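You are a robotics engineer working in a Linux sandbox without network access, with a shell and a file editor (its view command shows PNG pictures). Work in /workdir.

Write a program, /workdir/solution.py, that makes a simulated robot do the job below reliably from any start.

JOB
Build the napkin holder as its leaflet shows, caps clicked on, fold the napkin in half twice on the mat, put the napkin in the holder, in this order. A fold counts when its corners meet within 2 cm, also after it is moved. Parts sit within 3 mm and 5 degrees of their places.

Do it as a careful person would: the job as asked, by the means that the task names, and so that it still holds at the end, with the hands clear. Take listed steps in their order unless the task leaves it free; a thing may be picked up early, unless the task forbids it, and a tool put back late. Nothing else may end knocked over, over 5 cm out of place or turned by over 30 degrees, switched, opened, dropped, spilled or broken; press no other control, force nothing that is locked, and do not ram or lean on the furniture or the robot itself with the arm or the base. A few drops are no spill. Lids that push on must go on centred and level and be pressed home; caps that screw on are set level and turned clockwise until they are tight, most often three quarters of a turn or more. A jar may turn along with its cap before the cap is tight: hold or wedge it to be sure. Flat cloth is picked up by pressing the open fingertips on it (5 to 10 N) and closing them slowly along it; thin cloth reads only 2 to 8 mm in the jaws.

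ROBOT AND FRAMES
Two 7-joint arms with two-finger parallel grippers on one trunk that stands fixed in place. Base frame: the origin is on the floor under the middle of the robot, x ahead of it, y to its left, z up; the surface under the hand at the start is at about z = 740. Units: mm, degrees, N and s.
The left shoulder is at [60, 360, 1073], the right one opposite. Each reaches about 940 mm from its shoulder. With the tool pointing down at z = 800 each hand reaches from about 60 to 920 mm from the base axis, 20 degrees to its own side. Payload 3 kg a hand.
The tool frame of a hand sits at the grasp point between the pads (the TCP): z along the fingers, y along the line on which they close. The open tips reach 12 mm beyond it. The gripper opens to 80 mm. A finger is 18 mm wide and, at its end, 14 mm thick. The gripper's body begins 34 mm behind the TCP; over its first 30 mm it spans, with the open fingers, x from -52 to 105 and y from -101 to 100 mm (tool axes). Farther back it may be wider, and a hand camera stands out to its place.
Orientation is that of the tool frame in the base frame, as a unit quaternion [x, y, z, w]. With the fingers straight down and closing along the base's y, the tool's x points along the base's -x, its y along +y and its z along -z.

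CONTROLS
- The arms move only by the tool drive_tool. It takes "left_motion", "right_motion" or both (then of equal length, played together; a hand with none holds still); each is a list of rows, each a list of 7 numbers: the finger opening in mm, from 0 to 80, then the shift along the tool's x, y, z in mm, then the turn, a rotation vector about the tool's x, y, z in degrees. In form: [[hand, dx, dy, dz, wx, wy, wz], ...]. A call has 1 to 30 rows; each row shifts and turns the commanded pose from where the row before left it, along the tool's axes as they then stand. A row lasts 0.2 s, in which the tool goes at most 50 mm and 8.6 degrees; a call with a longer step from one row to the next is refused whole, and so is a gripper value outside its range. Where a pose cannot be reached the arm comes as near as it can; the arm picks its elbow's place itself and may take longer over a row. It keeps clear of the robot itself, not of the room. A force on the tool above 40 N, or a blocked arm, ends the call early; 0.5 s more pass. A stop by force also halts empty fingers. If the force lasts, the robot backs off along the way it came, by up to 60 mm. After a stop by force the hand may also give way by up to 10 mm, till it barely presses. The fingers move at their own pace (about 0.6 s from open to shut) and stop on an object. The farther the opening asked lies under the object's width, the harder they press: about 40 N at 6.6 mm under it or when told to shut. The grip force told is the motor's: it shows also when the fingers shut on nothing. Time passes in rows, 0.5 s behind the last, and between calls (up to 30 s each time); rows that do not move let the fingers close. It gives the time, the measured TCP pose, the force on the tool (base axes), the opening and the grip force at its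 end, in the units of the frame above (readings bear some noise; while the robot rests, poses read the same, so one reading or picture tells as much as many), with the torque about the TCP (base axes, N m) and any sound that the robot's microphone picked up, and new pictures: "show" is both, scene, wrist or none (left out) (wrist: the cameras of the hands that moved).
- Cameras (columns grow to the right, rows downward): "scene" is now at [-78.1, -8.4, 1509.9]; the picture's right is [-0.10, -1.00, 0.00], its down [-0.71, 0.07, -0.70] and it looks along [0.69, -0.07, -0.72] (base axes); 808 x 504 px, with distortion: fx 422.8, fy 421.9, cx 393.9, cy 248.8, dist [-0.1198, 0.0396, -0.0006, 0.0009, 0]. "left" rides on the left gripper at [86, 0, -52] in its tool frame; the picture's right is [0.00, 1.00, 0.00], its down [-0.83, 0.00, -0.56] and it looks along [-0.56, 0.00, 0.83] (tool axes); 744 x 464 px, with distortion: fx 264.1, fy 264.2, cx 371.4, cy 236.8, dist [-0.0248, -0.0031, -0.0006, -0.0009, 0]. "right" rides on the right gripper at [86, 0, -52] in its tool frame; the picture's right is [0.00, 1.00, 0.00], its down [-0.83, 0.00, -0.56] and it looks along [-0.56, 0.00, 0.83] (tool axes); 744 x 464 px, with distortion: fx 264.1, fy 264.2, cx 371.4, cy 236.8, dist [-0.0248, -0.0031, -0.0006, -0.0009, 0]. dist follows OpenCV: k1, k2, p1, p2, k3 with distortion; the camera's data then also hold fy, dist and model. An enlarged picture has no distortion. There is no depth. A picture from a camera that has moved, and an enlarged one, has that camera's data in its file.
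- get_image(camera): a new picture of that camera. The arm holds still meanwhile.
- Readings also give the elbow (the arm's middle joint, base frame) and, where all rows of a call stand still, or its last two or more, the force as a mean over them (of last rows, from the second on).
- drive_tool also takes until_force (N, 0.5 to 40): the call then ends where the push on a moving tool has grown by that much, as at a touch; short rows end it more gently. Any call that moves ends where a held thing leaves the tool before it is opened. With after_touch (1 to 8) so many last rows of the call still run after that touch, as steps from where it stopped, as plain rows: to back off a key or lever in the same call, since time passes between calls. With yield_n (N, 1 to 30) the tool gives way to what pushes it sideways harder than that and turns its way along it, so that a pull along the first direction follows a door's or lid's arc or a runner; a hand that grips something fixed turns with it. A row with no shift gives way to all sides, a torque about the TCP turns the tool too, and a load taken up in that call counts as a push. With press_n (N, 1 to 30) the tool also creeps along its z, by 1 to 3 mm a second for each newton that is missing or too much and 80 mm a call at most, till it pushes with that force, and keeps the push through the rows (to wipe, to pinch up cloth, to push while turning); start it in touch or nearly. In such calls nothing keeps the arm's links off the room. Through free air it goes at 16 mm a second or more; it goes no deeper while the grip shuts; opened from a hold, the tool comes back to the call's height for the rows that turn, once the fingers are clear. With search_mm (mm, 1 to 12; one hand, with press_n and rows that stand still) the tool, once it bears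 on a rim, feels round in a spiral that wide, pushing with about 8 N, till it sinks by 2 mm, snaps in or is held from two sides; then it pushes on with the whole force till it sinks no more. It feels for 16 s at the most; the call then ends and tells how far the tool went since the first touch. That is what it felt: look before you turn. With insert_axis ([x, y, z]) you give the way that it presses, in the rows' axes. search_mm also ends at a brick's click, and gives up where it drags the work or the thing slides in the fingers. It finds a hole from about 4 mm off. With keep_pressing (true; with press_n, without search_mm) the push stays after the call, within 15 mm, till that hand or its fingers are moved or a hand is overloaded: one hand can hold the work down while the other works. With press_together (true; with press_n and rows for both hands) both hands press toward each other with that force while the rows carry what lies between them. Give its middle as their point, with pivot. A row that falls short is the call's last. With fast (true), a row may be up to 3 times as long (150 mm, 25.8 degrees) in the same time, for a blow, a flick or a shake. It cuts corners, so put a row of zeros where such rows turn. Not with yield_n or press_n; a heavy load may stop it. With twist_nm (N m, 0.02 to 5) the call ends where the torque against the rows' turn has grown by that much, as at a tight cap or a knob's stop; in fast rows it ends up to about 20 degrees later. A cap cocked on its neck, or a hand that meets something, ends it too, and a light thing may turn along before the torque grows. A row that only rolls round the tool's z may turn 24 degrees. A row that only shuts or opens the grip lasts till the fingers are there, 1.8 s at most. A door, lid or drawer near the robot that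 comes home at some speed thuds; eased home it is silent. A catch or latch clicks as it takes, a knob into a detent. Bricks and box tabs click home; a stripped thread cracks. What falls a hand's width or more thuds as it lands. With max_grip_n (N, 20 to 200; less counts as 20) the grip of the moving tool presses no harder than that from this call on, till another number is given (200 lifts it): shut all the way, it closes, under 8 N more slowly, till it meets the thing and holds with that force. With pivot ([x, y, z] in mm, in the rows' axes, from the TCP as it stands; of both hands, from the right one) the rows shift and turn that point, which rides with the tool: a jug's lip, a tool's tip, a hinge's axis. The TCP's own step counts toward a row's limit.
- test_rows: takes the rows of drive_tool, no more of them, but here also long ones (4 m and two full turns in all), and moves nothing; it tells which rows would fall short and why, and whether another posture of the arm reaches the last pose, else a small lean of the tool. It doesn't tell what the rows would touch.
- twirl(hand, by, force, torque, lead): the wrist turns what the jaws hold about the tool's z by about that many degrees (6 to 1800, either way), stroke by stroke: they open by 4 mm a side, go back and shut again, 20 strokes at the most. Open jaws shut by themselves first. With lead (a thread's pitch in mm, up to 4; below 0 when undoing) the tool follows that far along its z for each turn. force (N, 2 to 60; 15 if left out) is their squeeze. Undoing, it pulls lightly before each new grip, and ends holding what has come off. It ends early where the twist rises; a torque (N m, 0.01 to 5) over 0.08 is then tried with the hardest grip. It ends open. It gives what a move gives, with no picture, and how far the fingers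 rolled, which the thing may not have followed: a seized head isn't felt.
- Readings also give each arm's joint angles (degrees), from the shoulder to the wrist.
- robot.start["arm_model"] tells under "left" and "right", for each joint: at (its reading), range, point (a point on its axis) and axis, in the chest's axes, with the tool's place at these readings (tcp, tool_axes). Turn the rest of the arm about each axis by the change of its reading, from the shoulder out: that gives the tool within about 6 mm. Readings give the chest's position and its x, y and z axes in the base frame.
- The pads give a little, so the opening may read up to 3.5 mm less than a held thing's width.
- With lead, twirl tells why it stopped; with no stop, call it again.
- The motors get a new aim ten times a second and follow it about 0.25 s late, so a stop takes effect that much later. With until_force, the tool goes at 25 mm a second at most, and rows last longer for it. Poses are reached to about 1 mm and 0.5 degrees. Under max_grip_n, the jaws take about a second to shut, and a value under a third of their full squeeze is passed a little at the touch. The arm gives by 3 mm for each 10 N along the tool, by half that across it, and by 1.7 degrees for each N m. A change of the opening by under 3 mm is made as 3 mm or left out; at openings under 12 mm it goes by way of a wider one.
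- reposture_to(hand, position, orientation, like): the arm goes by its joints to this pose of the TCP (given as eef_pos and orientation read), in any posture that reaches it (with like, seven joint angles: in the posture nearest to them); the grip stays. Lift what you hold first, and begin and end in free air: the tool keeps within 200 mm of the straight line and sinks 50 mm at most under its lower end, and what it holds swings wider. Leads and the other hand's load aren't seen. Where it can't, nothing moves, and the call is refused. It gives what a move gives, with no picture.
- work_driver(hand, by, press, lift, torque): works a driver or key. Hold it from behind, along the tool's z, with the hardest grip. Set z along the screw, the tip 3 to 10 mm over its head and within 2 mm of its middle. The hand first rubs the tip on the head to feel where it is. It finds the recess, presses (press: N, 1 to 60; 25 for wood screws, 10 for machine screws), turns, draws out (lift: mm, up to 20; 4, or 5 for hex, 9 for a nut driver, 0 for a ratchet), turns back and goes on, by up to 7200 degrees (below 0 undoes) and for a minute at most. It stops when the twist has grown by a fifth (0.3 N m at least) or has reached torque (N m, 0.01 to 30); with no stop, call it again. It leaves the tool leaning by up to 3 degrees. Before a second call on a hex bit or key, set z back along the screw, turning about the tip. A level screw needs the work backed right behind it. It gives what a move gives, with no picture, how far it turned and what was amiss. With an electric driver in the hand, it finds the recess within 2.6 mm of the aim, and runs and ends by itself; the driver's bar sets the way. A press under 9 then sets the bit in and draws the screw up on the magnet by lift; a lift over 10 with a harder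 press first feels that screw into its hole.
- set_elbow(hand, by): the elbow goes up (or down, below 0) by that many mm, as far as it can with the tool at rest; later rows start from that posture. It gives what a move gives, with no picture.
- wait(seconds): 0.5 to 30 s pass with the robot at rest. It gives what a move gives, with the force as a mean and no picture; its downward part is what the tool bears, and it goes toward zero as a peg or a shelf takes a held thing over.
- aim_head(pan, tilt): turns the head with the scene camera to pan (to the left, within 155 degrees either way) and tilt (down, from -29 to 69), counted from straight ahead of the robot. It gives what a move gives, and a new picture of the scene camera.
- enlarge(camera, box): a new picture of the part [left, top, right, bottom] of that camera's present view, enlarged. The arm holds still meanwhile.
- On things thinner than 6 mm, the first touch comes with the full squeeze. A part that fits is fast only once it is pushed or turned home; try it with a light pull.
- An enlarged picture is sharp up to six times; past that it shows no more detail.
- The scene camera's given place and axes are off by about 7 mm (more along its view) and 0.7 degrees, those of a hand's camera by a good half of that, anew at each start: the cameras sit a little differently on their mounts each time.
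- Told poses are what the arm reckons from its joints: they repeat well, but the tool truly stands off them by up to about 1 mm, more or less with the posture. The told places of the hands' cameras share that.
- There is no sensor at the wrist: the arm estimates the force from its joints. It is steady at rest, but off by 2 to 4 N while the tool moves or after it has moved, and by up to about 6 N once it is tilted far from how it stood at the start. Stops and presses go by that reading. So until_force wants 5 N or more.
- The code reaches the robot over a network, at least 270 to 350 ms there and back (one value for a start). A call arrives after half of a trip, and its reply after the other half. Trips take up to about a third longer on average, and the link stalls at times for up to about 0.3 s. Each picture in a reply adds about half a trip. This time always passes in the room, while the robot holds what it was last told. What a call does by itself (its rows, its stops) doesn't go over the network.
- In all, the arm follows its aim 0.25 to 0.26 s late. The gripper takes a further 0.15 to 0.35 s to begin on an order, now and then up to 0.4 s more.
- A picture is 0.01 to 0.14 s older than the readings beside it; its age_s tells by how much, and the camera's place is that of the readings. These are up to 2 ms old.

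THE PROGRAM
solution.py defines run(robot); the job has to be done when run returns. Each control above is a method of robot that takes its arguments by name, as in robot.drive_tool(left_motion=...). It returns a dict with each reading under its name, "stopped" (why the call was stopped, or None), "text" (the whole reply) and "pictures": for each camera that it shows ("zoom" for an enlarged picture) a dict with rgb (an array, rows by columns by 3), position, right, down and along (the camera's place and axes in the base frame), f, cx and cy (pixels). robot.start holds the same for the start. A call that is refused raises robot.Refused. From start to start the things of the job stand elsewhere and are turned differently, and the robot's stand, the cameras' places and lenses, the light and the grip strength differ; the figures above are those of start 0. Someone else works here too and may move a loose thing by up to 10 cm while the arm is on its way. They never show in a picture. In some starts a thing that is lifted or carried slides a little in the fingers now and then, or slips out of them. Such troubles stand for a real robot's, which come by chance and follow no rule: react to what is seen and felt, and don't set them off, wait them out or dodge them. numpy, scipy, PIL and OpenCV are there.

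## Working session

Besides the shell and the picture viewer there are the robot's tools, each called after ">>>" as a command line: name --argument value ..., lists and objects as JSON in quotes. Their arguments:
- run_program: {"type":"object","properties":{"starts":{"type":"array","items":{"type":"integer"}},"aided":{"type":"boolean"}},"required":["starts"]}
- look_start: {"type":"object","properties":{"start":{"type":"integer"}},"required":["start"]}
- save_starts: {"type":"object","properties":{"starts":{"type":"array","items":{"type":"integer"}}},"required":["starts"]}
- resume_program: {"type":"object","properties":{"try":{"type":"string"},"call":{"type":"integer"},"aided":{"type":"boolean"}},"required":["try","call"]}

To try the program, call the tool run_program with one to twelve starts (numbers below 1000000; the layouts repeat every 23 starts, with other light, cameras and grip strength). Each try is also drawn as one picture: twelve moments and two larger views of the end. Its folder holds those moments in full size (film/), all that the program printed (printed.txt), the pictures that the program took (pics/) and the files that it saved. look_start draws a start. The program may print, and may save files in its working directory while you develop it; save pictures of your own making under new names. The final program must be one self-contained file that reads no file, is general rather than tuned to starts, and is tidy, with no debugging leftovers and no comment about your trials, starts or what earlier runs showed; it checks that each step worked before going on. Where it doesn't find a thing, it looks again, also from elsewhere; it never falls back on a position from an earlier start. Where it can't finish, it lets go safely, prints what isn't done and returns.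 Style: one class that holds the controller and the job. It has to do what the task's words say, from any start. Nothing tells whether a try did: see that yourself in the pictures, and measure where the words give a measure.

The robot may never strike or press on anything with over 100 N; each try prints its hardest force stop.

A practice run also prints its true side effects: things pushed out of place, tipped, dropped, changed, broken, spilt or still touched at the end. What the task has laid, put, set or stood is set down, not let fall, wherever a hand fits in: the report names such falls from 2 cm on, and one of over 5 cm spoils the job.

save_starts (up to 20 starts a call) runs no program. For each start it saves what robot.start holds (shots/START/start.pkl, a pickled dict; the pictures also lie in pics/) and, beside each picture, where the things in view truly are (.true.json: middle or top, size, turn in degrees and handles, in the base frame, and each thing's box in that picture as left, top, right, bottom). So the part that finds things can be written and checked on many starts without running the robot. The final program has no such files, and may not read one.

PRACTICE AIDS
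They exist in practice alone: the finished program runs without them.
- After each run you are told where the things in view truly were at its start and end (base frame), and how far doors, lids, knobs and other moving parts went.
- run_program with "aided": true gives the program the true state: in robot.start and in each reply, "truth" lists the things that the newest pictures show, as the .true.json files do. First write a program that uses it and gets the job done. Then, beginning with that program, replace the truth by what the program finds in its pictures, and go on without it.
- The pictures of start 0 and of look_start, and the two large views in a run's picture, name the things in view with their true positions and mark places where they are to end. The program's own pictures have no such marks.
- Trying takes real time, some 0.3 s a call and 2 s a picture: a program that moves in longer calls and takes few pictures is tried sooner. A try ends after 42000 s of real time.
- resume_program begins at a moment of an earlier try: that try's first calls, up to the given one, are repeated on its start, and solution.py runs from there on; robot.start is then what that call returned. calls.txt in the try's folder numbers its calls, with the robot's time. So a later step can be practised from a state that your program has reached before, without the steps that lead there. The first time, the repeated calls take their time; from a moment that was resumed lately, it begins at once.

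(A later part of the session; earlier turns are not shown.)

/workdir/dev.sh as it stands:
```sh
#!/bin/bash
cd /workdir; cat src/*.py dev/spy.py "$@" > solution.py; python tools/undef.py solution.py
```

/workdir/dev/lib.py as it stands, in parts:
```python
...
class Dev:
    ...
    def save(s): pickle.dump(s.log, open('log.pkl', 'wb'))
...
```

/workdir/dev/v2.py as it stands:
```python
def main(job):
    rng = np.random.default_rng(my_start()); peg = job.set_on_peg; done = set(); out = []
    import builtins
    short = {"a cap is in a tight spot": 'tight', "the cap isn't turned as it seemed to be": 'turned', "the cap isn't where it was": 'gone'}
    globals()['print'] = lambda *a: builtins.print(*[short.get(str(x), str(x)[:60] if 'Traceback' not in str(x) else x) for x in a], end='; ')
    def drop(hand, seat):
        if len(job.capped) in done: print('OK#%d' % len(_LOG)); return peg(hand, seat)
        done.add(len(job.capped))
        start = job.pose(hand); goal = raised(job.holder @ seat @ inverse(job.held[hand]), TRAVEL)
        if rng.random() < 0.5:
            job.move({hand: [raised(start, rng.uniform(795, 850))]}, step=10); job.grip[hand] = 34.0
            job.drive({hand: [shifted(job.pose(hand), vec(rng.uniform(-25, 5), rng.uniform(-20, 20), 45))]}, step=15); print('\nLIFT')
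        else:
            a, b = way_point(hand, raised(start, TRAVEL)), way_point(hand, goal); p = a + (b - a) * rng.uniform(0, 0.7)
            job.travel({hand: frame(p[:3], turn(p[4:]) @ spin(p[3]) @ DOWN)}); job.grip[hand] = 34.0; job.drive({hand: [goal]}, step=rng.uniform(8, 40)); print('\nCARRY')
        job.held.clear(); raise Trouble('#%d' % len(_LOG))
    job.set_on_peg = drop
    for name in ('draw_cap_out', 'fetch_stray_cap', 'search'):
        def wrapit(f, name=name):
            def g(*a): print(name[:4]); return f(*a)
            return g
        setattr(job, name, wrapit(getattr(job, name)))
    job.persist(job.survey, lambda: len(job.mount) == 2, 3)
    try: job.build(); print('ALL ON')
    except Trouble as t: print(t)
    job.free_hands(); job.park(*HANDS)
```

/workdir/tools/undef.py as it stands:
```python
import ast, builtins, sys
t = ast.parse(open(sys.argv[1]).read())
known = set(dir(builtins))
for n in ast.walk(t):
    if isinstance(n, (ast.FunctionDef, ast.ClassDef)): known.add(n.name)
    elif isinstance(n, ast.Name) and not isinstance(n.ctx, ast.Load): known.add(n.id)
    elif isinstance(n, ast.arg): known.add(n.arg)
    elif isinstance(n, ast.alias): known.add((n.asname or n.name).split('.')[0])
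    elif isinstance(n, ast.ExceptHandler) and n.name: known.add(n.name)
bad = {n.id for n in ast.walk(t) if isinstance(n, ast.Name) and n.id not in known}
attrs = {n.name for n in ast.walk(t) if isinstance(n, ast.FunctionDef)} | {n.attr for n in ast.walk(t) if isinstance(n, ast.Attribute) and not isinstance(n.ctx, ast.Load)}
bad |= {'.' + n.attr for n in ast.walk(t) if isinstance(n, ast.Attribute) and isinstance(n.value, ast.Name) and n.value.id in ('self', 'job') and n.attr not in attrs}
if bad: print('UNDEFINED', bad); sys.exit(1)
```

```bash
cd /workdir && cat src/30_job.py src/39_run.py
```

```text
# ---------------------------------------------------------------- the job

class Trouble(Exception):
    """A step didn't work."""


class Misfit(Trouble):
    """A part is still held, but doesn't sit in the fingers as it should or doesn't go in."""


class NapkinJob:
    def __init__(self, robot):
        self.robot = robot
        self.reading = dict(robot.start)
        self.grip = dict.fromkeys(HANDS, 80.0)
        self.mount = {}
        self.cast = dict.fromkeys(HANDS + ('scene',), np.zeros(2))
        self.holder = self.leaflet = self.rack = self.stray_cap = self.mat = self.napkin = None
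        self.seated, self.capped, self.clicked = set(), set(), set()
        self.loose_panels, self.loose_caps, self.doubts, self.bumps = [], [], [], []
        self.held, self.snaps = {}, 0
        self.folds, self.tidy_folds, self.misses, self.stowed = 0, 0, 0, False
        self.crease = self.open_side = np.zeros(3)

    # ------------------------------------------------------------ moving

    def call(self, control, **arguments):
        reply = getattr(self.robot, control)(**arguments)
        self.reading.update(reply)
        self.snaps += 'snap' in str(reply.get('heard'))
        return reply

    def pose(self, hand):
        return frame(self.reading[hand + '_eef_pos'], Rotation.from_quat(self.reading[hand + '_orientation']).as_matrix())

    def width(self, hand):
        return self.reading[hand + '_width']

    def drive(self, ways, step=40.0, opening=None, **options):
        """Moves the hands in step with each other through their lists of poses, and the jaws to `opening` meanwhile."""
        points = {hand: [way_point(hand, self.pose(hand))] for hand in ways}
        count = 0
        for goals in zip(*ways.values()):
            legs = {hand: way_point(hand, goal) - points[hand][-1] for hand, goal in zip(ways, goals)}
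            rows = 1 + int(max(max(norm(leg[:3]) / step, (abs(leg[3]) + norm(leg[4:])) / 8) for leg in legs.values()))
            for hand, leg in legs.items():
                points[hand] += [points[hand][-1] + leg * k / rows for k in range(1, rows + 1)]
            count += rows
        openings = {hand: np.linspace(self.grip[hand], self.grip[hand] if opening is None else opening, count + 1)[1:] for hand in ways}
        self.grip.update({hand: float(openings[hand][-1]) for hand in ways})
        for first in range(0, count, 30):
            motions = {hand + '_motion': motion_rows(points[hand][first:first + 31], openings[hand][first:]) for hand in ways}
            reply = self.call('drive_tool', **motions, **options)
            if reply['stopped']:
                break
        return reply

    def move(self, ways, step=40.0, tolerance=4.0, **options):
        """Like drive, but the hands have to get there. Cloth that settles in the jaws doesn't stop them."""
        for _ in range(3):
            stopped = self.drive(ways, step, **options)['stopped']
            if stopped and (self.held or 'left the tool' not in stopped):
                raise Trouble(f'a move was stopped: {stopped}')
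            misfits = np.max([[misfit(self.pose(hand), goal) for goal in way] for hand, way in ways.items()], axis=0)
            ways = {hand: way[misfits[:, 0].argmin() if stopped else -1:] for hand, way in ways.items()}
            if misfits[-1].max() < tolerance:
                return
        if np.any(misfits[-1] > (tolerance + 4, tolerance + 2)):
            raise Trouble('a hand fell short of its goal')

    def travel(self, goals, **options):
        """Takes the hands up, across and down to their goals."""
        ways = {}
        for hand, goal in goals.items():
            start = self.pose(hand)
            low = TRAVEL if norm(start[:2, 3] - goal[:2, 3]) > 30 or misfit(start, goal)[1] > 10 else 0
            ways[hand] = [raised(start, max(start[2, 3], low)), raised(goal, max(goal[2, 3], low)), goal]
        self.move(ways, **options)

    def hold_still(self, hands, rows=1, **options):
        return self.call('drive_tool', **{hand + '_motion': [[self.grip[hand]] + [0] * 6] * rows for hand in hands}, **options)

    def set_grip(self, hands, opening):
        self.grip.update(dict.fromkeys(hands, float(opening)))
        self.hold_still(hands, 2)

    def rise(self, hands, z=HOVER):
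        """Draws the hands straight up, slowly at first."""
        low = [hand for hand in hands if self.pose(hand)[2, 3] < z - 5]
        if low:
            self.move({hand: [raised(self.pose(hand), z)] for hand in low}, step=15)

    def swing_elbow(self, hand, swing):
        """Gives the arm a posture with the upper arm turned outward by about this angle; the tool ends where it is."""
        angles, pose = self.reading[hand + '_joint angles'], self.pose(hand)
        if angles[1] < 0 or not -20 < angles[2] - swing < 40:
            inward = -SIDE[hand] * bearing(pose[:3, 3] - shoulder(hand))
            like = (inward - 0.7 * swing, 35, swing, angles[3], -0.6 * swing, angles[5], twist(hand, pose) - 45 + 0.4 * swing)
            with contextlib.suppress(self.robot.Refused):
                self.call('reposture_to', hand=hand, position=self.reading[hand + '_eef_pos'],
                          orientation=self.reading[hand + '_orientation'], like=[float(angle) for angle in like])

    def park(self, *hands):
        rests = {hand: tool((480, 700 * SIDE[hand], 1020), 0) for hand in hands}
        away = {hand: rest for hand, rest in rests.items() if misfit(self.pose(hand), rest)[0] > 20}
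        if away:
            self.travel(away)
        for hand in away:
            self.swing_elbow(hand, 15)

    def make_room_for(self, hand):
        self.park(*(other for other in HANDS if other != hand))

    # ------------------------------------------------------------ looking

    def look(self, camera):
        picture = self.call('get_image', camera=camera)['pictures'][camera]
        tint = tints(picture['rgb'])
        self.cast[camera] = colour_cast(tint, self.cast[camera])
        tint[..., :2] -= self.cast[camera]
        view = dict(picture, tint=tint, smooth=cv2.GaussianBlur(np.float32(picture['rgb']), (0, 0), 0.6),
                    camera=nudged(camera_pose(picture), self.mount.get(camera, np.zeros(6))),
                    covered=np.zeros(tint.shape[:2], np.float32))
        if camera == 'scene':
            return view
        view.update(tool=self.pose(camera), opening=self.width(camera))
        view = masked(view, moved_boxes(view['tool'], grown(hand_boxes(0)[6:7], 4)))
        view['body'] = view['covered']
        return masked(view, moved_boxes(view['tool'], grown(finger_boxes(view['opening']), 4)))

    def views(self, hand, point, yaw=0.0, heights=(930, 1060)):
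        """Views of a place from above, then from higher up and from either side."""
        self.make_room_for(hand)
        for aside, z in [(0, z) for z in heights] + [(130, heights[-1]), (-130, heights[-1])]:
            place = at(point, z) + spin(yaw) @ (0.3 * (865 - z), aside, 0)
            self.travel({hand: within_reach(hand, tool(place, yaw))})
            yield self.look(hand)

    def view_from_above(self, hand, place):
        """A close view with the hand's camera right over this place, so that no wall hides it."""
        obstacles = self.obstacles()
        stances = (tool(at(place, 860), yaw) @ frame((-70, 0, 0)) for yaw in range(0, 360, 20))
        self.make_room_for(hand)
        self.travel({hand: min(stances, key=lambda pose: strain(hand, pose) + crowding(pose, 34, obstacles))})
        return self.look(hand)

    def overviews(self):
        """Views of the table from the head, with the hands out of the way."""
        self.park(*HANDS)
        for pan, tilt in ((0, 47), (-22, 50), (22, 50), (0, 60)):
            self.call('aim_head', pan=pan, tilt=tilt)
            yield self.look('scene')

    def track_holder(self, view, spans=(8, 8, 2, 0.4)):
        """The holder's pose in this view if it is about where it was, else None."""
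        pose, support = track(view, holder_outline(self.seated, self.capped), self.holder, spans, tilt=0.3)
        if support < 0.72:
            return None
        self.holder = levelled(pose, TABLE)
        return frame(pose[:3, 3], self.holder[:3, :3])

    def spot_holder(self, view):
        """Takes the holder's rough place from a view that shows it anywhere."""
        rough = find_holder(view)
        if rough is not None:
            before = 0 if self.holder is None else yaw_of(self.holder)
            self.holder = frame(rough[:3, 3], spin(before + wrap(yaw_of(rough) - before, 90)))
        return rough is not None

    def follow_holder(self, view):
        """Whether this view shows the holder, where it was or elsewhere. Its place is then taken from the view."""
        before = self.holder
        if self.track_holder(view, (8, 8, 2, 2)) is not None:
            return True
        if self.spot_holder(view) and self.track_holder(view, (20, 20, 2, 4)) is not None:
            return True
        self.holder = before
        return False

    def holder_has_moved(self, view):
        """Whether this view shows the holder elsewhere. Only then is its place taken from the view."""
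        before = self.holder
        if self.follow_holder(view) and np.greater(misfit(before, self.holder), (7, 3)).any():
            return True
        self.holder = before
        return False

    def measure_holder(self, hand):
        """Looks at the holder from above; the first time, this also calibrates the hand's camera."""
        self.make_room_for(hand)
        for attempt in range(5):
            if self.holder is None or attempt in (2, 4):
                if not any(self.spot_holder(view) for view in self.overviews()):
                    break
            yaw = wrap(yaw_of(self.holder), 90)
            view = next(self.views(hand, self.holder[:3, 3], yaw, heights=(930 if attempt != 1 else 1000,)))
            if hand in self.mount and self.follow_holder(view):
                return view
            if self.spot_holder(view) and hand not in self.mount:
                mount, pose, support = calibrate(view, self.holder, holder_outline(self.seated, self.capped))
                if support > 0.75 and norm(pose[:2, 3] - view['tool'][:2, 3]) < 180:
                    self.mount[hand], self.holder = mount, levelled(pose, TABLE)
                    return dict(view, camera=nudged(view['camera'], mount))
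        raise Trouble("the holder isn't found")

    def built_boxes(self):
        """The holder with what is on it so far."""
        parts = [panel_box(slot_frame(side)) for side in self.seated] + [cap_box(cap_frame(k)) for k in self.capped]
        return moved_boxes(self.holder, holder_boxes() + parts)

    def leaflet_boxes(self):
        if self.leaflet is None:
            return []
        return [box(self.leaflet @ frame((-3, 0, 0), turn((0, 27, 0))), (0, 1), (-500, 400), (0, 200))]

    def obstacles(self, but=None, above=TABLE):
        """Points on everything over this height that the hands have to keep clear of."""
        boxes = self.built_boxes() + self.leaflet_boxes() + self.bumps
        boxes += [panel_box(pose) for _, pose in self.loose_panels if pose is not but]
        boxes += [cap_box(pose) for pose in self.loose_caps if pose is not but]
        points = surface_points(boxes)
        return points[points[:, 2] > above + 1]

    def ground(self, place):
        """The point on the table or on the holder's floor at this place."""
        return at(place, TABLE + FLOOR * (np.abs(apply(inverse(self.holder), place)[:2]).max() < BASE_HALF))

    def survey(self):
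        """Finds the holder, which way its grain runs, and the leaflet that stands behind it."""
        for hand in HANDS:
            view = self.measure_holder(hand)
        if not grain_runs_along_x(view, self.holder):
            self.holder = self.holder @ frame((0, 0, 0), spin(90))
        self.see_caps()

    def see_panels(self, view):
        """Lists the panels that stand in the rack, as this view shows them."""
        view = masked(view, grown(self.built_boxes(), 3) + self.leaflet_boxes())
        found = []
        for colour in ('blue', 'white'):
            for rough in find_panels(view, colour, view['tool'][:2, 3], 260)[:5]:
                pose, support = track(view, panel_outline(), rough, (8, 3, 1, 2))
                doubted = any(norm(pose[:2, 3] - place[:2]) < 12 for place in self.doubts)
                if support > 0.85 and panel_colour(view, pose) == colour and not doubted:
                    found.append((colour, levelled(pose, TABLE + RACK_FLOOR)))
        self.loose_panels = found

    def panels_in_rack(self, colour, wanted):
        """Looks till it sees so many panels of this colour in the rack, and for the rack too if need be."""
        for attempt in range(2):
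            if self.rack is None or attempt:
                near = self.holder[:2, 3] - (0, 200)
                spotted = (find_panels(masked(view, grown(self.built_boxes(), 25)), colour, near, (250, 300))
                           for view in self.overviews())
                self.rack = next((poses[0][:3, 3] for poses in spotted if poses), at(near, TABLE))
            for view in self.views('right', self.rack, heights=(910, 1000)):
                self.see_panels(view)
                panels = [pose for name, pose in self.loose_panels if name == colour]
                if len(panels) >= wanted:
                    self.rack = np.mean([pose[:3, 3] for _, pose in self.loose_panels], axis=0)
                    return panels
        return panels

    def search(self):
        """For each of several places near the holder: the place, and views of it from all round."""
        for shift in ((-20, -60, 0), (0, -260, 0), (-170, -100, 0), (0, 140, 0), (170, -100, 0)):
            place = self.holder[:3, 3] + shift
            yaws = bearing(place - shoulder('right')) + vec(-70, 45, 160)
            yield place, [next(self.views('right', place, yaw, heights=(1030,))) for yaw in yaws]

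    def find_stray(self, colour):
        """The pose of a panel that is neither in the rack nor in its slots."""
        known = grown(self.built_boxes()[1:] + [panel_box(pose) for _, pose in self.loose_panels], 2)
        panels = (find_fallen_panel([masked(view, known) for view in views], colour, place) for place, views in self.search())
        return next((panel for panel in panels if panel is not None), None)

    def caps_in(self, view, middle, half, dips=()):
        """The caps that stand on the table or on the holder's floor in this part of a view,
        and those that lie on their side with their dome dipping by about one of these angles."""
        view = masked(view, grown(self.built_boxes()[1:], 1))
        guesses = [(np.eye(4), 0, 0, 0)] + [(on_its_side(dip), yaw, 15, 0.05 + dip / 500) for dip in dips for yaw in range(0, 360, 30)]
        found = []
        for rough in find_caps(view, middle, half):
            fits = []
            for posture, yaw, span, handicap in guesses:
                place, support = track(view, posed_outline(cap_outline, posture), frame(self.ground(rough), spin(yaw)), (6, 6, 0.3, span))
                fits.append((support - handicap, levelled(place, self.ground(place[:3, 3])[2]) @ posture))
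            support, pose = max(fits, key=lambda pair: pair[0] + 0.12 * hole_evidence(view, pair[1]))
            if all(norm(rough[:2] - place[:2]) > 15 for place in self.doubts):
                found.append((support + stands_out_white(view, pose), pose))
        return distinct([pose for score, pose in sorted(found, key=lambda pair: -pair[0]) if score > 1.62], 15)

    def see_caps(self):
        """Lists the loose caps, and notes where the leaflet stands."""
        middle, wanted = self.holder[:3, 3] + (130, 0, 0), 4 - len(self.capped)
        self.loose_caps = []
        for view in self.views('right', middle, heights=(950, 1040)):
            leaflet = find_leaflet(view, middle)
            self.leaflet = self.leaflet if leaflet is None else leaflet
            self.loose_caps = distinct(self.loose_caps + self.caps_in(view, middle[:2] - (50, 0), (280, 400)), 15)[:wanted]
            if len(self.loose_caps) == wanted and self.leaflet is not None:
                break
        if not self.loose_caps:
            caps = (cap for place, views in self.search() for view in views for cap in self.caps_in(view, place[:2], 240, dips=(10,)))
            self.loose_caps = [frame(self.ground(cap_middle(cap))) for cap in itertools.islice(caps, 1)]

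    # ------------------------------------------------------------ handling parts

    def pick(self, hand, part, locate, grasp, opening, widths):
        """Takes the part that stands at this pose. `locate(hand, pose)` gives its pose by a close look,
        `grasp` is the tool's pose on the part, and `widths` what the jaws should then read.
        Where the fingertips bump into something, the next try keeps clear."""
        self.make_room_for(hand)
        self.grip[hand] = float(opening)
        for _ in range(4):
            self.travel({hand: raised(part @ grasp, HOVER)})
            expected, part = part, locate(hand, part)
            if misfit(expected @ grasp, part @ grasp)[0] < 6:
                break
        else:
            raise Trouble("the part doesn't stay where it is")
        goal = part @ grasp
        if misfit(self.pose(hand), raised(goal, HOVER))[0] > 20:
            self.travel({hand: raised(goal, HOVER)})
        self.move({hand: [raised(goal, 822)]}, step=10, tolerance=1.5)
        try:
            self.move({hand: [goal]}, step=10, tolerance=1.5, until_force=9)
        except Trouble:
            self.bumps += moved_boxes(shifted(self.pose(hand), (0, 0, -10)), finger_boxes(opening)[::3])
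            raise
        self.take(hand, part, widths)
        self.rise([hand], 850)

    def take(self, hand, part, widths):
        """Shuts the jaws on the part at this pose, which should read between these widths."""
        opening, held = self.grip[hand], inverse(self.pose(hand)) @ part
        self.set_grip([hand], 0)
        if not widths[0] < self.width(hand) < widths[1]:
            self.set_grip([hand], opening)
            raise Trouble('the jaws missed the part')
        self.held[hand], self.bumps = held, []

    def set_down(self, hand):
        """Lowers the held part till it bears on the middle of the holder's floor, askew to the walls. Returns its pose."""
        self.rise([hand], TRAVEL)
        grasp = inverse(self.held[hand])
        stances = [frame((0, 0, FLOOR), spin(side + skew)) @ grasp for side in range(0, 360, 90) for skew in (-25, 25)]
        stance = min(stances, key=lambda pose: strain(hand, self.holder @ pose) + misfit(self.pose(hand), self.holder @ pose)[1] / 100)
        for _ in range(3):
            goal = self.holder @ stance
            self.travel({hand: shifted(goal, (0, 0, 100))})
            if self.track_holder(self.look(hand), (8, 8, 2, 2)) is None:
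                self.measure_holder(hand)
            if misfit(goal, self.holder @ stance)[0] < 10:
                break
        self.move({hand: [shifted(goal, (0, 0, 45))]}, step=15)
        self.drive({hand: [shifted(goal, (0, 0, -8))]}, step=3, until_force=10)
        return goal @ self.held[hand]

    def line_up(self, hand, shape, above, locate_held):
        """Brings the held part to the pose `above` on the holder, by pictures that show both.
        Returns the holder's pose as the last picture shows it."""
        hover = 30
        for _ in range(10):
            self.travel({hand: shifted(self.holder @ above, (0, 0, hover)) @ inverse(self.held[hand])}, step=40 if hover else 12)
            view = self.look(hand)
            self.held[hand] = inverse(view['tool']) @ locate_held(view, view['tool'] @ self.held[hand])
            view = masked(view, grown([shape(view['tool'] @ self.held[hand])], 1))
            holder = self.track_holder(view) if hover else self.track_holder(view, (2.5, 2.5, 1, 0.2))
            if holder is None:
                self.rise([hand], TRAVEL)
                self.measure_holder(hand)
                hover = 30
            elif hover:
                hover = 0
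            else:
                return holder
        raise Misfit("the part can't be lined up with the holder")

    def settle(self, hand, goal, tolerance):
        """Corrects the tool till it stands this close to the goal, sideways."""
        for _ in range(6):
            if norm(self.pose(hand)[:2, 3] - goal[:2, 3]) < tolerance:
                break
            self.drive({hand: [goal]}, step=10)

    def loosen(self, hand, opening):
        """Takes the load off the tool, then opens the jaws."""
        for _ in range(4):
            push = self.reading[hand + '_contact_force'][2]
            if push < 5:
                break
            self.drive({hand: [shifted(self.pose(hand), (0, 0, 0.3 * push))]}, step=2)
        self.set_grip([hand], opening)
        del self.held[hand]

    def let_go(self, hand):
        self.loosen(hand, self.width(hand) + 14)
        self.rise([hand], 850)

    def free_hands(self):
        """Sets down whatever the hands still hold, and lifts them clear."""
        for hand in list(self.held):
            try:
                if self.width(hand) > 3:
                    self.set_down(hand)
                    self.let_go(hand)
            except Trouble as trouble:
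                print(trouble)
        self.held.clear()
        holding = list(filter(self.holds_cloth, HANDS))
        if holding:
            self.drive({hand: [raised(self.pose(hand), TABLE + 24)] for hand in holding}, step=12, until_force=10)
            self.set_grip(holding, 36)
        self.rise(HANDS, TRAVEL)

    def persist(self, step, done, tries):
        """Repeats a step till it is done."""
        for attempt in range(tries + 1):
            try:
                if done():
                    return
                if attempt < tries:
                    step()
            except (Trouble, self.robot.Refused) as trouble:
                print(trouble)
                self.free_hands()
        raise Trouble('a step failed again and again')

    # ------------------------------------------------------------ the whole job

    def left_to_do(self):
        counts = ((4 - len(self.seated), 'panel(s) to slot in'), (4 - len(self.clicked), 'cap(s) to click on'),
                  (2 - self.tidy_folds, 'fold(s) to make'), (1 - self.stowed, 'napkin to lay in the holder'))
        return ', '.join(f'{count} {what}' for count, what in counts if count)

    def run(self):
        try:
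            self.persist(self.survey, lambda: len(self.mount) == 2, 3)
            self.build()
            self.fold_and_stow()
        except (Trouble, self.robot.Refused) as trouble:
            print(trouble)
        try:
            self.free_hands()
            self.park(*HANDS)
        except (Trouble, self.robot.Refused) as trouble:
            print(trouble)
        print(f'Not done: {self.left_to_do()}.' if self.left_to_do() else 'Done.')


def run(robot):
    NapkinJob(robot).run()
```

```bash
cd /workdir && python - <<'E'
s=open('dev/v2.py').read()
old=[l for l in s.splitlines() if "globals()['print']" in l][0]
new="""    def short_print(*a, **k):
        if k: return builtins.print(*a, **k)
        builtins.print(*[short.get(str(x), str(x)[:60] if 'File "' not in str(x) else x) for x in a], end='; ')
    globals()['print'] = short_print"""
open('dev/v2.py','w').write(s.replace(old,new))
E
./dev.sh dev/v2.py
```

```text
(no output)
```

>>> run_program --starts '[537]' --aided true

```text
start 537: the program ran to its end; ended at 996 s after 494 calls; force stops 0; side effects: none; picture: runs/272_start537/film.png
truly, at the start (base frame, mm): holder middle [596.0, -195.0, 768.0], turned -90.0 degrees; snowflake panel middle [600.0, -393.0, 764.0], turned -19.0 degrees; lettered panel middle [588.0, -427.0, 764.0], turned -19.0 degrees; snowflake panel middle [576.0, -461.0, 764.0], turned -19.0 degrees; lettered panel middle [564.0, -495.0, 764.0], turned -19.0 degrees; snow cap middle [749.0, -299.0, 750.0], turned 10.0 degrees; snow cap middle [773.0, -105.0, 750.0], turned -121.0 degrees; snow cap middle [774.0, -236.0, 750.0], turned 73.0 degrees; snow cap middle [799.0, -289.0, 750.0], turned -128.0 degrees; napkin middle [737.0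, 172.0, 741.0], its own corners [[557.0, 326.0, 741.0], [581.0, -7.0, 741.0], [916.0, 24.0, 741.0], [893.0, 342.0, 741.0]], 98% lying open; mat top [710.0, 160.0, 740.0], turned 90.0 degrees; holder top [596.0, -195.0, 748.0], turned 90.0 degrees; panel rest middle [582.0, -444.0, 748.0], turned -109.0 degrees; long snowflake arm middle [585.0, -572.0, 746.0], turned -3.0 degrees; long snowflake arm middle [585.0, -638.0, 746.0], turned 1.0 degrees; long snowflake arm middle [735.0, -572.0, 746.0], turned 3.0 degrees
truly, at the end (base frame, mm): holder middle [595.0, -197.0, 768.0], turned -90.0 degrees; snowflake panel middle [599.0, -403.0, 764.0], turned -19.0 degrees; lettered panel middle [586.0, -423.0, 759.0], turned -19.0 degrees; snowflake panel middle [575.0, -474.0, 764.0], turned -19.0 degrees; lettered panel middle [485.0, -198.0, 768.0], turned 90.0 degrees; snow cap middle [749.0, -299.0, 750.0], turned 10.0 degrees; snow cap middle [773.0, -105.0, 750.0], turned -121.0 degrees; snow cap middle [774.0, -236.0, 750.0], turned 73.0 degrees; snow cap middle [799.0, -289.0, 750.0], turned -128.0 degrees; napkin middle [737.0, 172.0, 741.0], its own corners [[557.0, 326.0, 741.0], [581.0, -7.0, 741.0], [916.0, 24.0, 741.0], [893.0, 342.0, 741.0]], 98% lying open; mat top [710.0, 160.0, 740.0], turned 90.0 degrees; holder top [595.0, -197.0, 748.0], turned 90.0 degrees; star ornament pack middle [550.0, 660.0, 778.0], turned -90.0 degrees; long snowflake arm middle [585.0, -704.0, 746.0], turned -2.0 degrees; long snowflake arm middle [585.0, -638.0, 746.0], turned 1.0 degrees; long snowflake arm middle [585.0, -770.0, 746.0], turned 3.0 degrees
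a move was stopped: stopped in row 5 (right hand): the held ; sear; no blue panel is found; sear; the hands can't get at the fallen panel; sear; the jaws missed the part; sear; the hands can't get at the fallen panel; sear; the hands can't get at the fallen panel; sear; the hands can't get at the fallen panel; sear; the hands can't get at the fallen panel; sear; no blue panel is found; sear; the hands can't get at the fallen panel; sear; the hands can't get at the fallen panel; a step failed again and again; calls 494 time 996;
```

View /workdir/runs/272_start537/film.png

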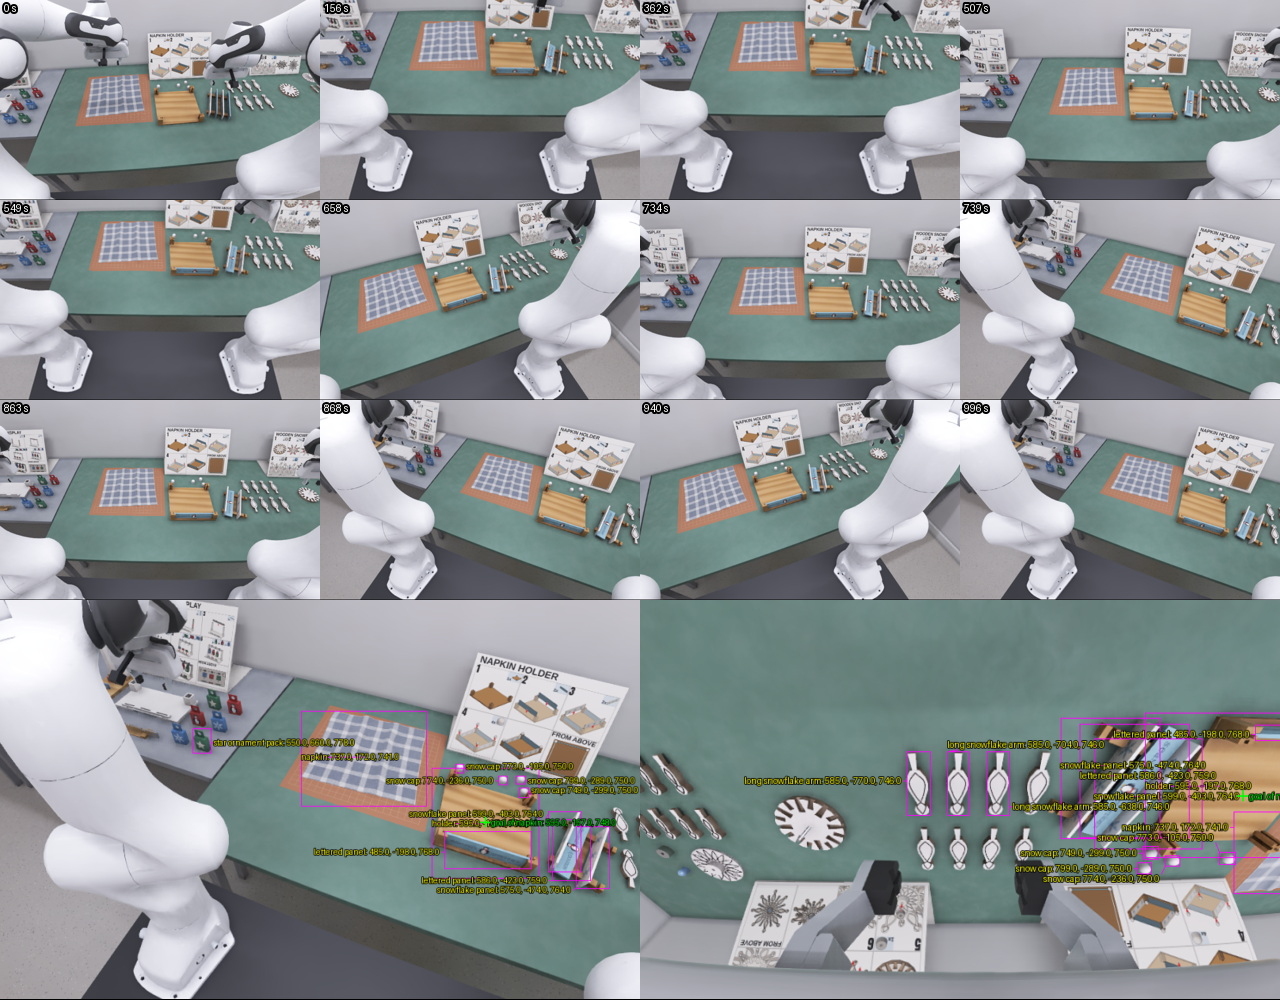

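```bash
cd /workdir/runs/272_start537 && ls | head; ls pics | head -60 | tr '\n' ' '; grep -n "TROUBLE\|STOP\|HEARD" spy.txt | cut -c1-260 | head -30; sed -n 60,110p spy.txt | cut -c1-200
```

```text
calls.txt
film
film.png
log.pkl
pics
printed.txt
solution.py
spy.txt
start.pkl
000_left.json 000_left.png 000_right.json 000_right.png 000_scene.json 000_scene.png 006_scene.json 006_scene.png 007_scene.json 007_scene.png 010_left.json 010_left.png 016_right.json 016_right.png 018_right.json 018_right.png 021_right.json 021_right.png 025_scene.json 025_scene.png 026_scene.json 026_scene.png 028_right.json 028_right.png 031_right.json 031_right.png 039_right.json 039_right.png 041_right.json 041_right.png 052_right.json 052_right.png 054_right.json 054_right.png 057_right.json 057_right.png 066_right.json 066_right.png 068_right.json 068_right.png 071_right.json 071_right.png 073_right.json 073_right.png 076_right.json 076_right.png 079_scene.json 079_scene.png 080_scene.json 080_scene.png 081_scene.json 081_scene.png 082_scene.json 082_scene.png 083_scene.json 083_scene.png 084_scene.json 084_scene.png 085_scene.json 085_scene.png 59:#49 line_up>travel  r [589.7, -389.6, 900.1] w0.0 F[-2, 0, -1] STOP stopped in row 5 (right hand): the held thing left the tool; the commanded pose is now the measured one
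60:#49    TROUBLE a move was stopped: stopped in row 5 (right hand): the held thing left the tool; the commanded pose is now the measured one
122:#109    TROUBLE no blue panel is found
165:#150    TROUBLE the hands can't get at the fallen panel
210:#194 fit_panel>stand_up until_force=7 r [514.7, -371.2, 766.4] w54.1 F[-1, 0, 2] STOP stopped in row 12 (right hand): the force on the tool changed by as much as was asked; the commanded pose now lies on the row's line, as far along as the tool got
213:#196    TROUBLE the jaws missed the part
258:#239    TROUBLE the hands can't get at the fallen panel
301:#280    TROUBLE the hands can't get at the fallen panel
338:#315    TROUBLE the hands can't get at the fallen panel
381:#356    TROUBLE the hands can't get at the fallen panel
441:#414    TROUBLE no blue panel is found
482:#453    TROUBLE the hands can't get at the fallen panel
523:#492    TROUBLE the hands can't get at the fallen panel
524:#492    TROUBLE a step failed again and again
#49    TROUBLE a move was stopped: stopped in row 5 (right hand): the held thing left the tool; the commanded pose is now the measured one
#50 views>travel  r [576.6, -196.8, 930.3] w0.0 F[0, 0, -1]
#51 measure_holder>views camera=right
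#51    track track_holder sup 0.91 step [-0.13 -0.14 -0.3   0.08 -0.02  0.03]
#52 views>travel  r [568.2, -443.5, 910.7] w0.0 F[-1, 1, 0]
#53 panels_in_rack>views camera=right
#54 views>travel  r [541.6, -443.3, 1000.1] w0.0 F[-1, 0, 0]
#55 panels_in_rack>views camera=right
#56 views>travel  r [541.6, -313.1, 1000.0] w0.0 F[0, 1, -1]
#57 panels_in_rack>views camera=right
#58 views>travel  r [542.8, -574.7, 999.3] w0.0 F[-1, 2, 0]
#59 panels_in_rack>views camera=right
#60 park>travel  r [480.7, -699.7, 1021.0] w0.0 F[0, 0, 0]
#61 park>swing_elbow hand=right position=[480.7, -699.7, 1021.0] orientation=[-0.001, 1.0, -0.002, 0.001] like=[-49.41961750600182, 35.0, 15.0, 124.1, -9.0, 53.9, -33.03420902683081]
#62 panels_in_rack>overviews pan=0 tilt=47
#63 panels_in_rack>overviews camera=scene
#64 panels_in_rack>overviews pan=-22 tilt=50
#65 panels_in_rack>overviews camera=scene
#66 panels_in_rack>overviews pan=22 tilt=50
#67 panels_in_rack>overviews camera=scene
#68 panels_in_rack>overviews pan=0 tilt=60
#69 panels_in_rack>overviews camera=scene
#70 views>travel  r [582.5, -396.8, 910.6] w0.0 F[0, 1, 0]
#71 panels_in_rack>views camera=right
#72 views>travel  r [554.6, -396.7, 999.4] w0.0 F[-1, 0, 0]
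#73 panels_in_rack>views camera=right
#74 views>travel  r [555.7, -266.5, 999.8] w0.0 F[-2, -1, 0]
#75 panels_in_rack>views camera=right
#76 views>travel  r [554.6, -527.9, 999.4] w0.0 F[-1, 0, -1]
#77 panels_in_rack>views camera=right
#78 views>travel  r [550.6, -213.8, 1030.1] w0.0 F[0, 0, 0]
#79 search>views camera=right
#80 views>travel  r [548.5, -298.7, 1029.9] w0.0 F[-1, 0, 0]
#81 search>views camera=right
#82 views>travel  r [624.8, -264.1, 1029.6] w0.0 F[0, 0, 0]
#83 search>views camera=right
#84 views>travel  r [591.1, -393.7, 1030.0] w0.0 F[-1, 0, 0]
#85 views>travel  r [587.2, -408.2, 1029.8] w0.0 F[-1, 0, 1]
#86 search>views camera=right
#87 views>travel  r [555.6, -484.6, 1029.8] w0.0 F[0, 1, -1]
#88 search>views camera=right
#89 views>travel  r [638.3, -481.5, 1029.9] w0.0 F[-2, 0, 1]
#90 search>views camera=right
#91 views>travel  r [400.2, -254.4, 1029.5] w0.0 F[-1, -1, 0]
#92 search>views camera=right
#93 views>travel  r [396.4, -337.4, 1028.9] w0.0 F[0, 0, 0]
#94 search>views camera=right
#95 views>travel  r [474.7, -305.4, 1031.0] w0.0 F[0, 0, 0]
#96 search>views camera=right
#97 views>travel  r [557.9, -24.4, 1030.6] w0.0 F[0, 0, 1]
#98 search>views camera=right
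```

```bash
cd /workdir/runs/272_start537 && sed -n 48,60p spy.txt | cut -c1-220; python - <<'E'
from PIL import Image
import glob
fs=sorted(glob.glob('pics/*_right.png'))
print([f[5:8] for f in fs][:60])
sel=['068','071','073','076']
im=Image.new('RGB',(1488,928))
for i,s in enumerate(sel):
    a=Image.open('pics/%s_right.png'%s); im.paste(a,((i%2)*744,(i//2)*464))
im.save('/workdir/v/b.png')
E
```

```text
#40 measure_holder>views camera=right
#40    track track_holder sup 0.92 step [-2.07 -0.57 -0.2   0.05 -0.01 -0.09]
#41 views>travel  r [569.5, -443.6, 908.6] w20.0 F[-1, 1, 0]
#42 panels_in_rack>views camera=right
#43 pick>travel  r [570.0, -419.9, 835.1] w17.0 F[-1, 0, 0]
#44 pick>locate camera=right
#44    track locate sup 1.00 step [ 0.44 -0.4   0.01  0.    0.   -0.01]
#45 fit_panel>pick  r [571.1, -421.0, 821.4] w17.0 F[-1, -1, 0]
#46 fit_panel>pick until_force=9 r [569.9, -420.4, 776.4] w17.0 F[0, 0, 0]
#47 take>set_grip  r [569.9, -420.5, 776.6] w6.1 F[0, 0, 0]
#48 pick>rise  r [570.0, -420.9, 849.4] w6.1 F[0, 0, -1]
#49 line_up>travel  r [589.7, -389.6, 900.1] w0.0 F[-2, 0, -1] STOP stopped in row 5 (right hand): the held thing left the tool; the commanded pose is now the measured one
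#49    TROUBLE a move was stopped: stopped in row 5 (right hand): the held thing left the tool; the commanded pose is now the measured one
['000', '016', '018', '021', '028', '031', '039', '041', '052', '054', '057', '066', '068', '071', '073', '076', '088', '090', '093', '095', '098', '100', '103', '107', '109', '112', '114', '117', '119', '122', '124', '126', '130', '132', '134', '137', '139', '141', '143', '145', '158', '160', '162', '164', '167', '169', '171', '175', '177', '179', '182', '184', '186', '188', '190', '203', '205', '207', '209', '211']
```

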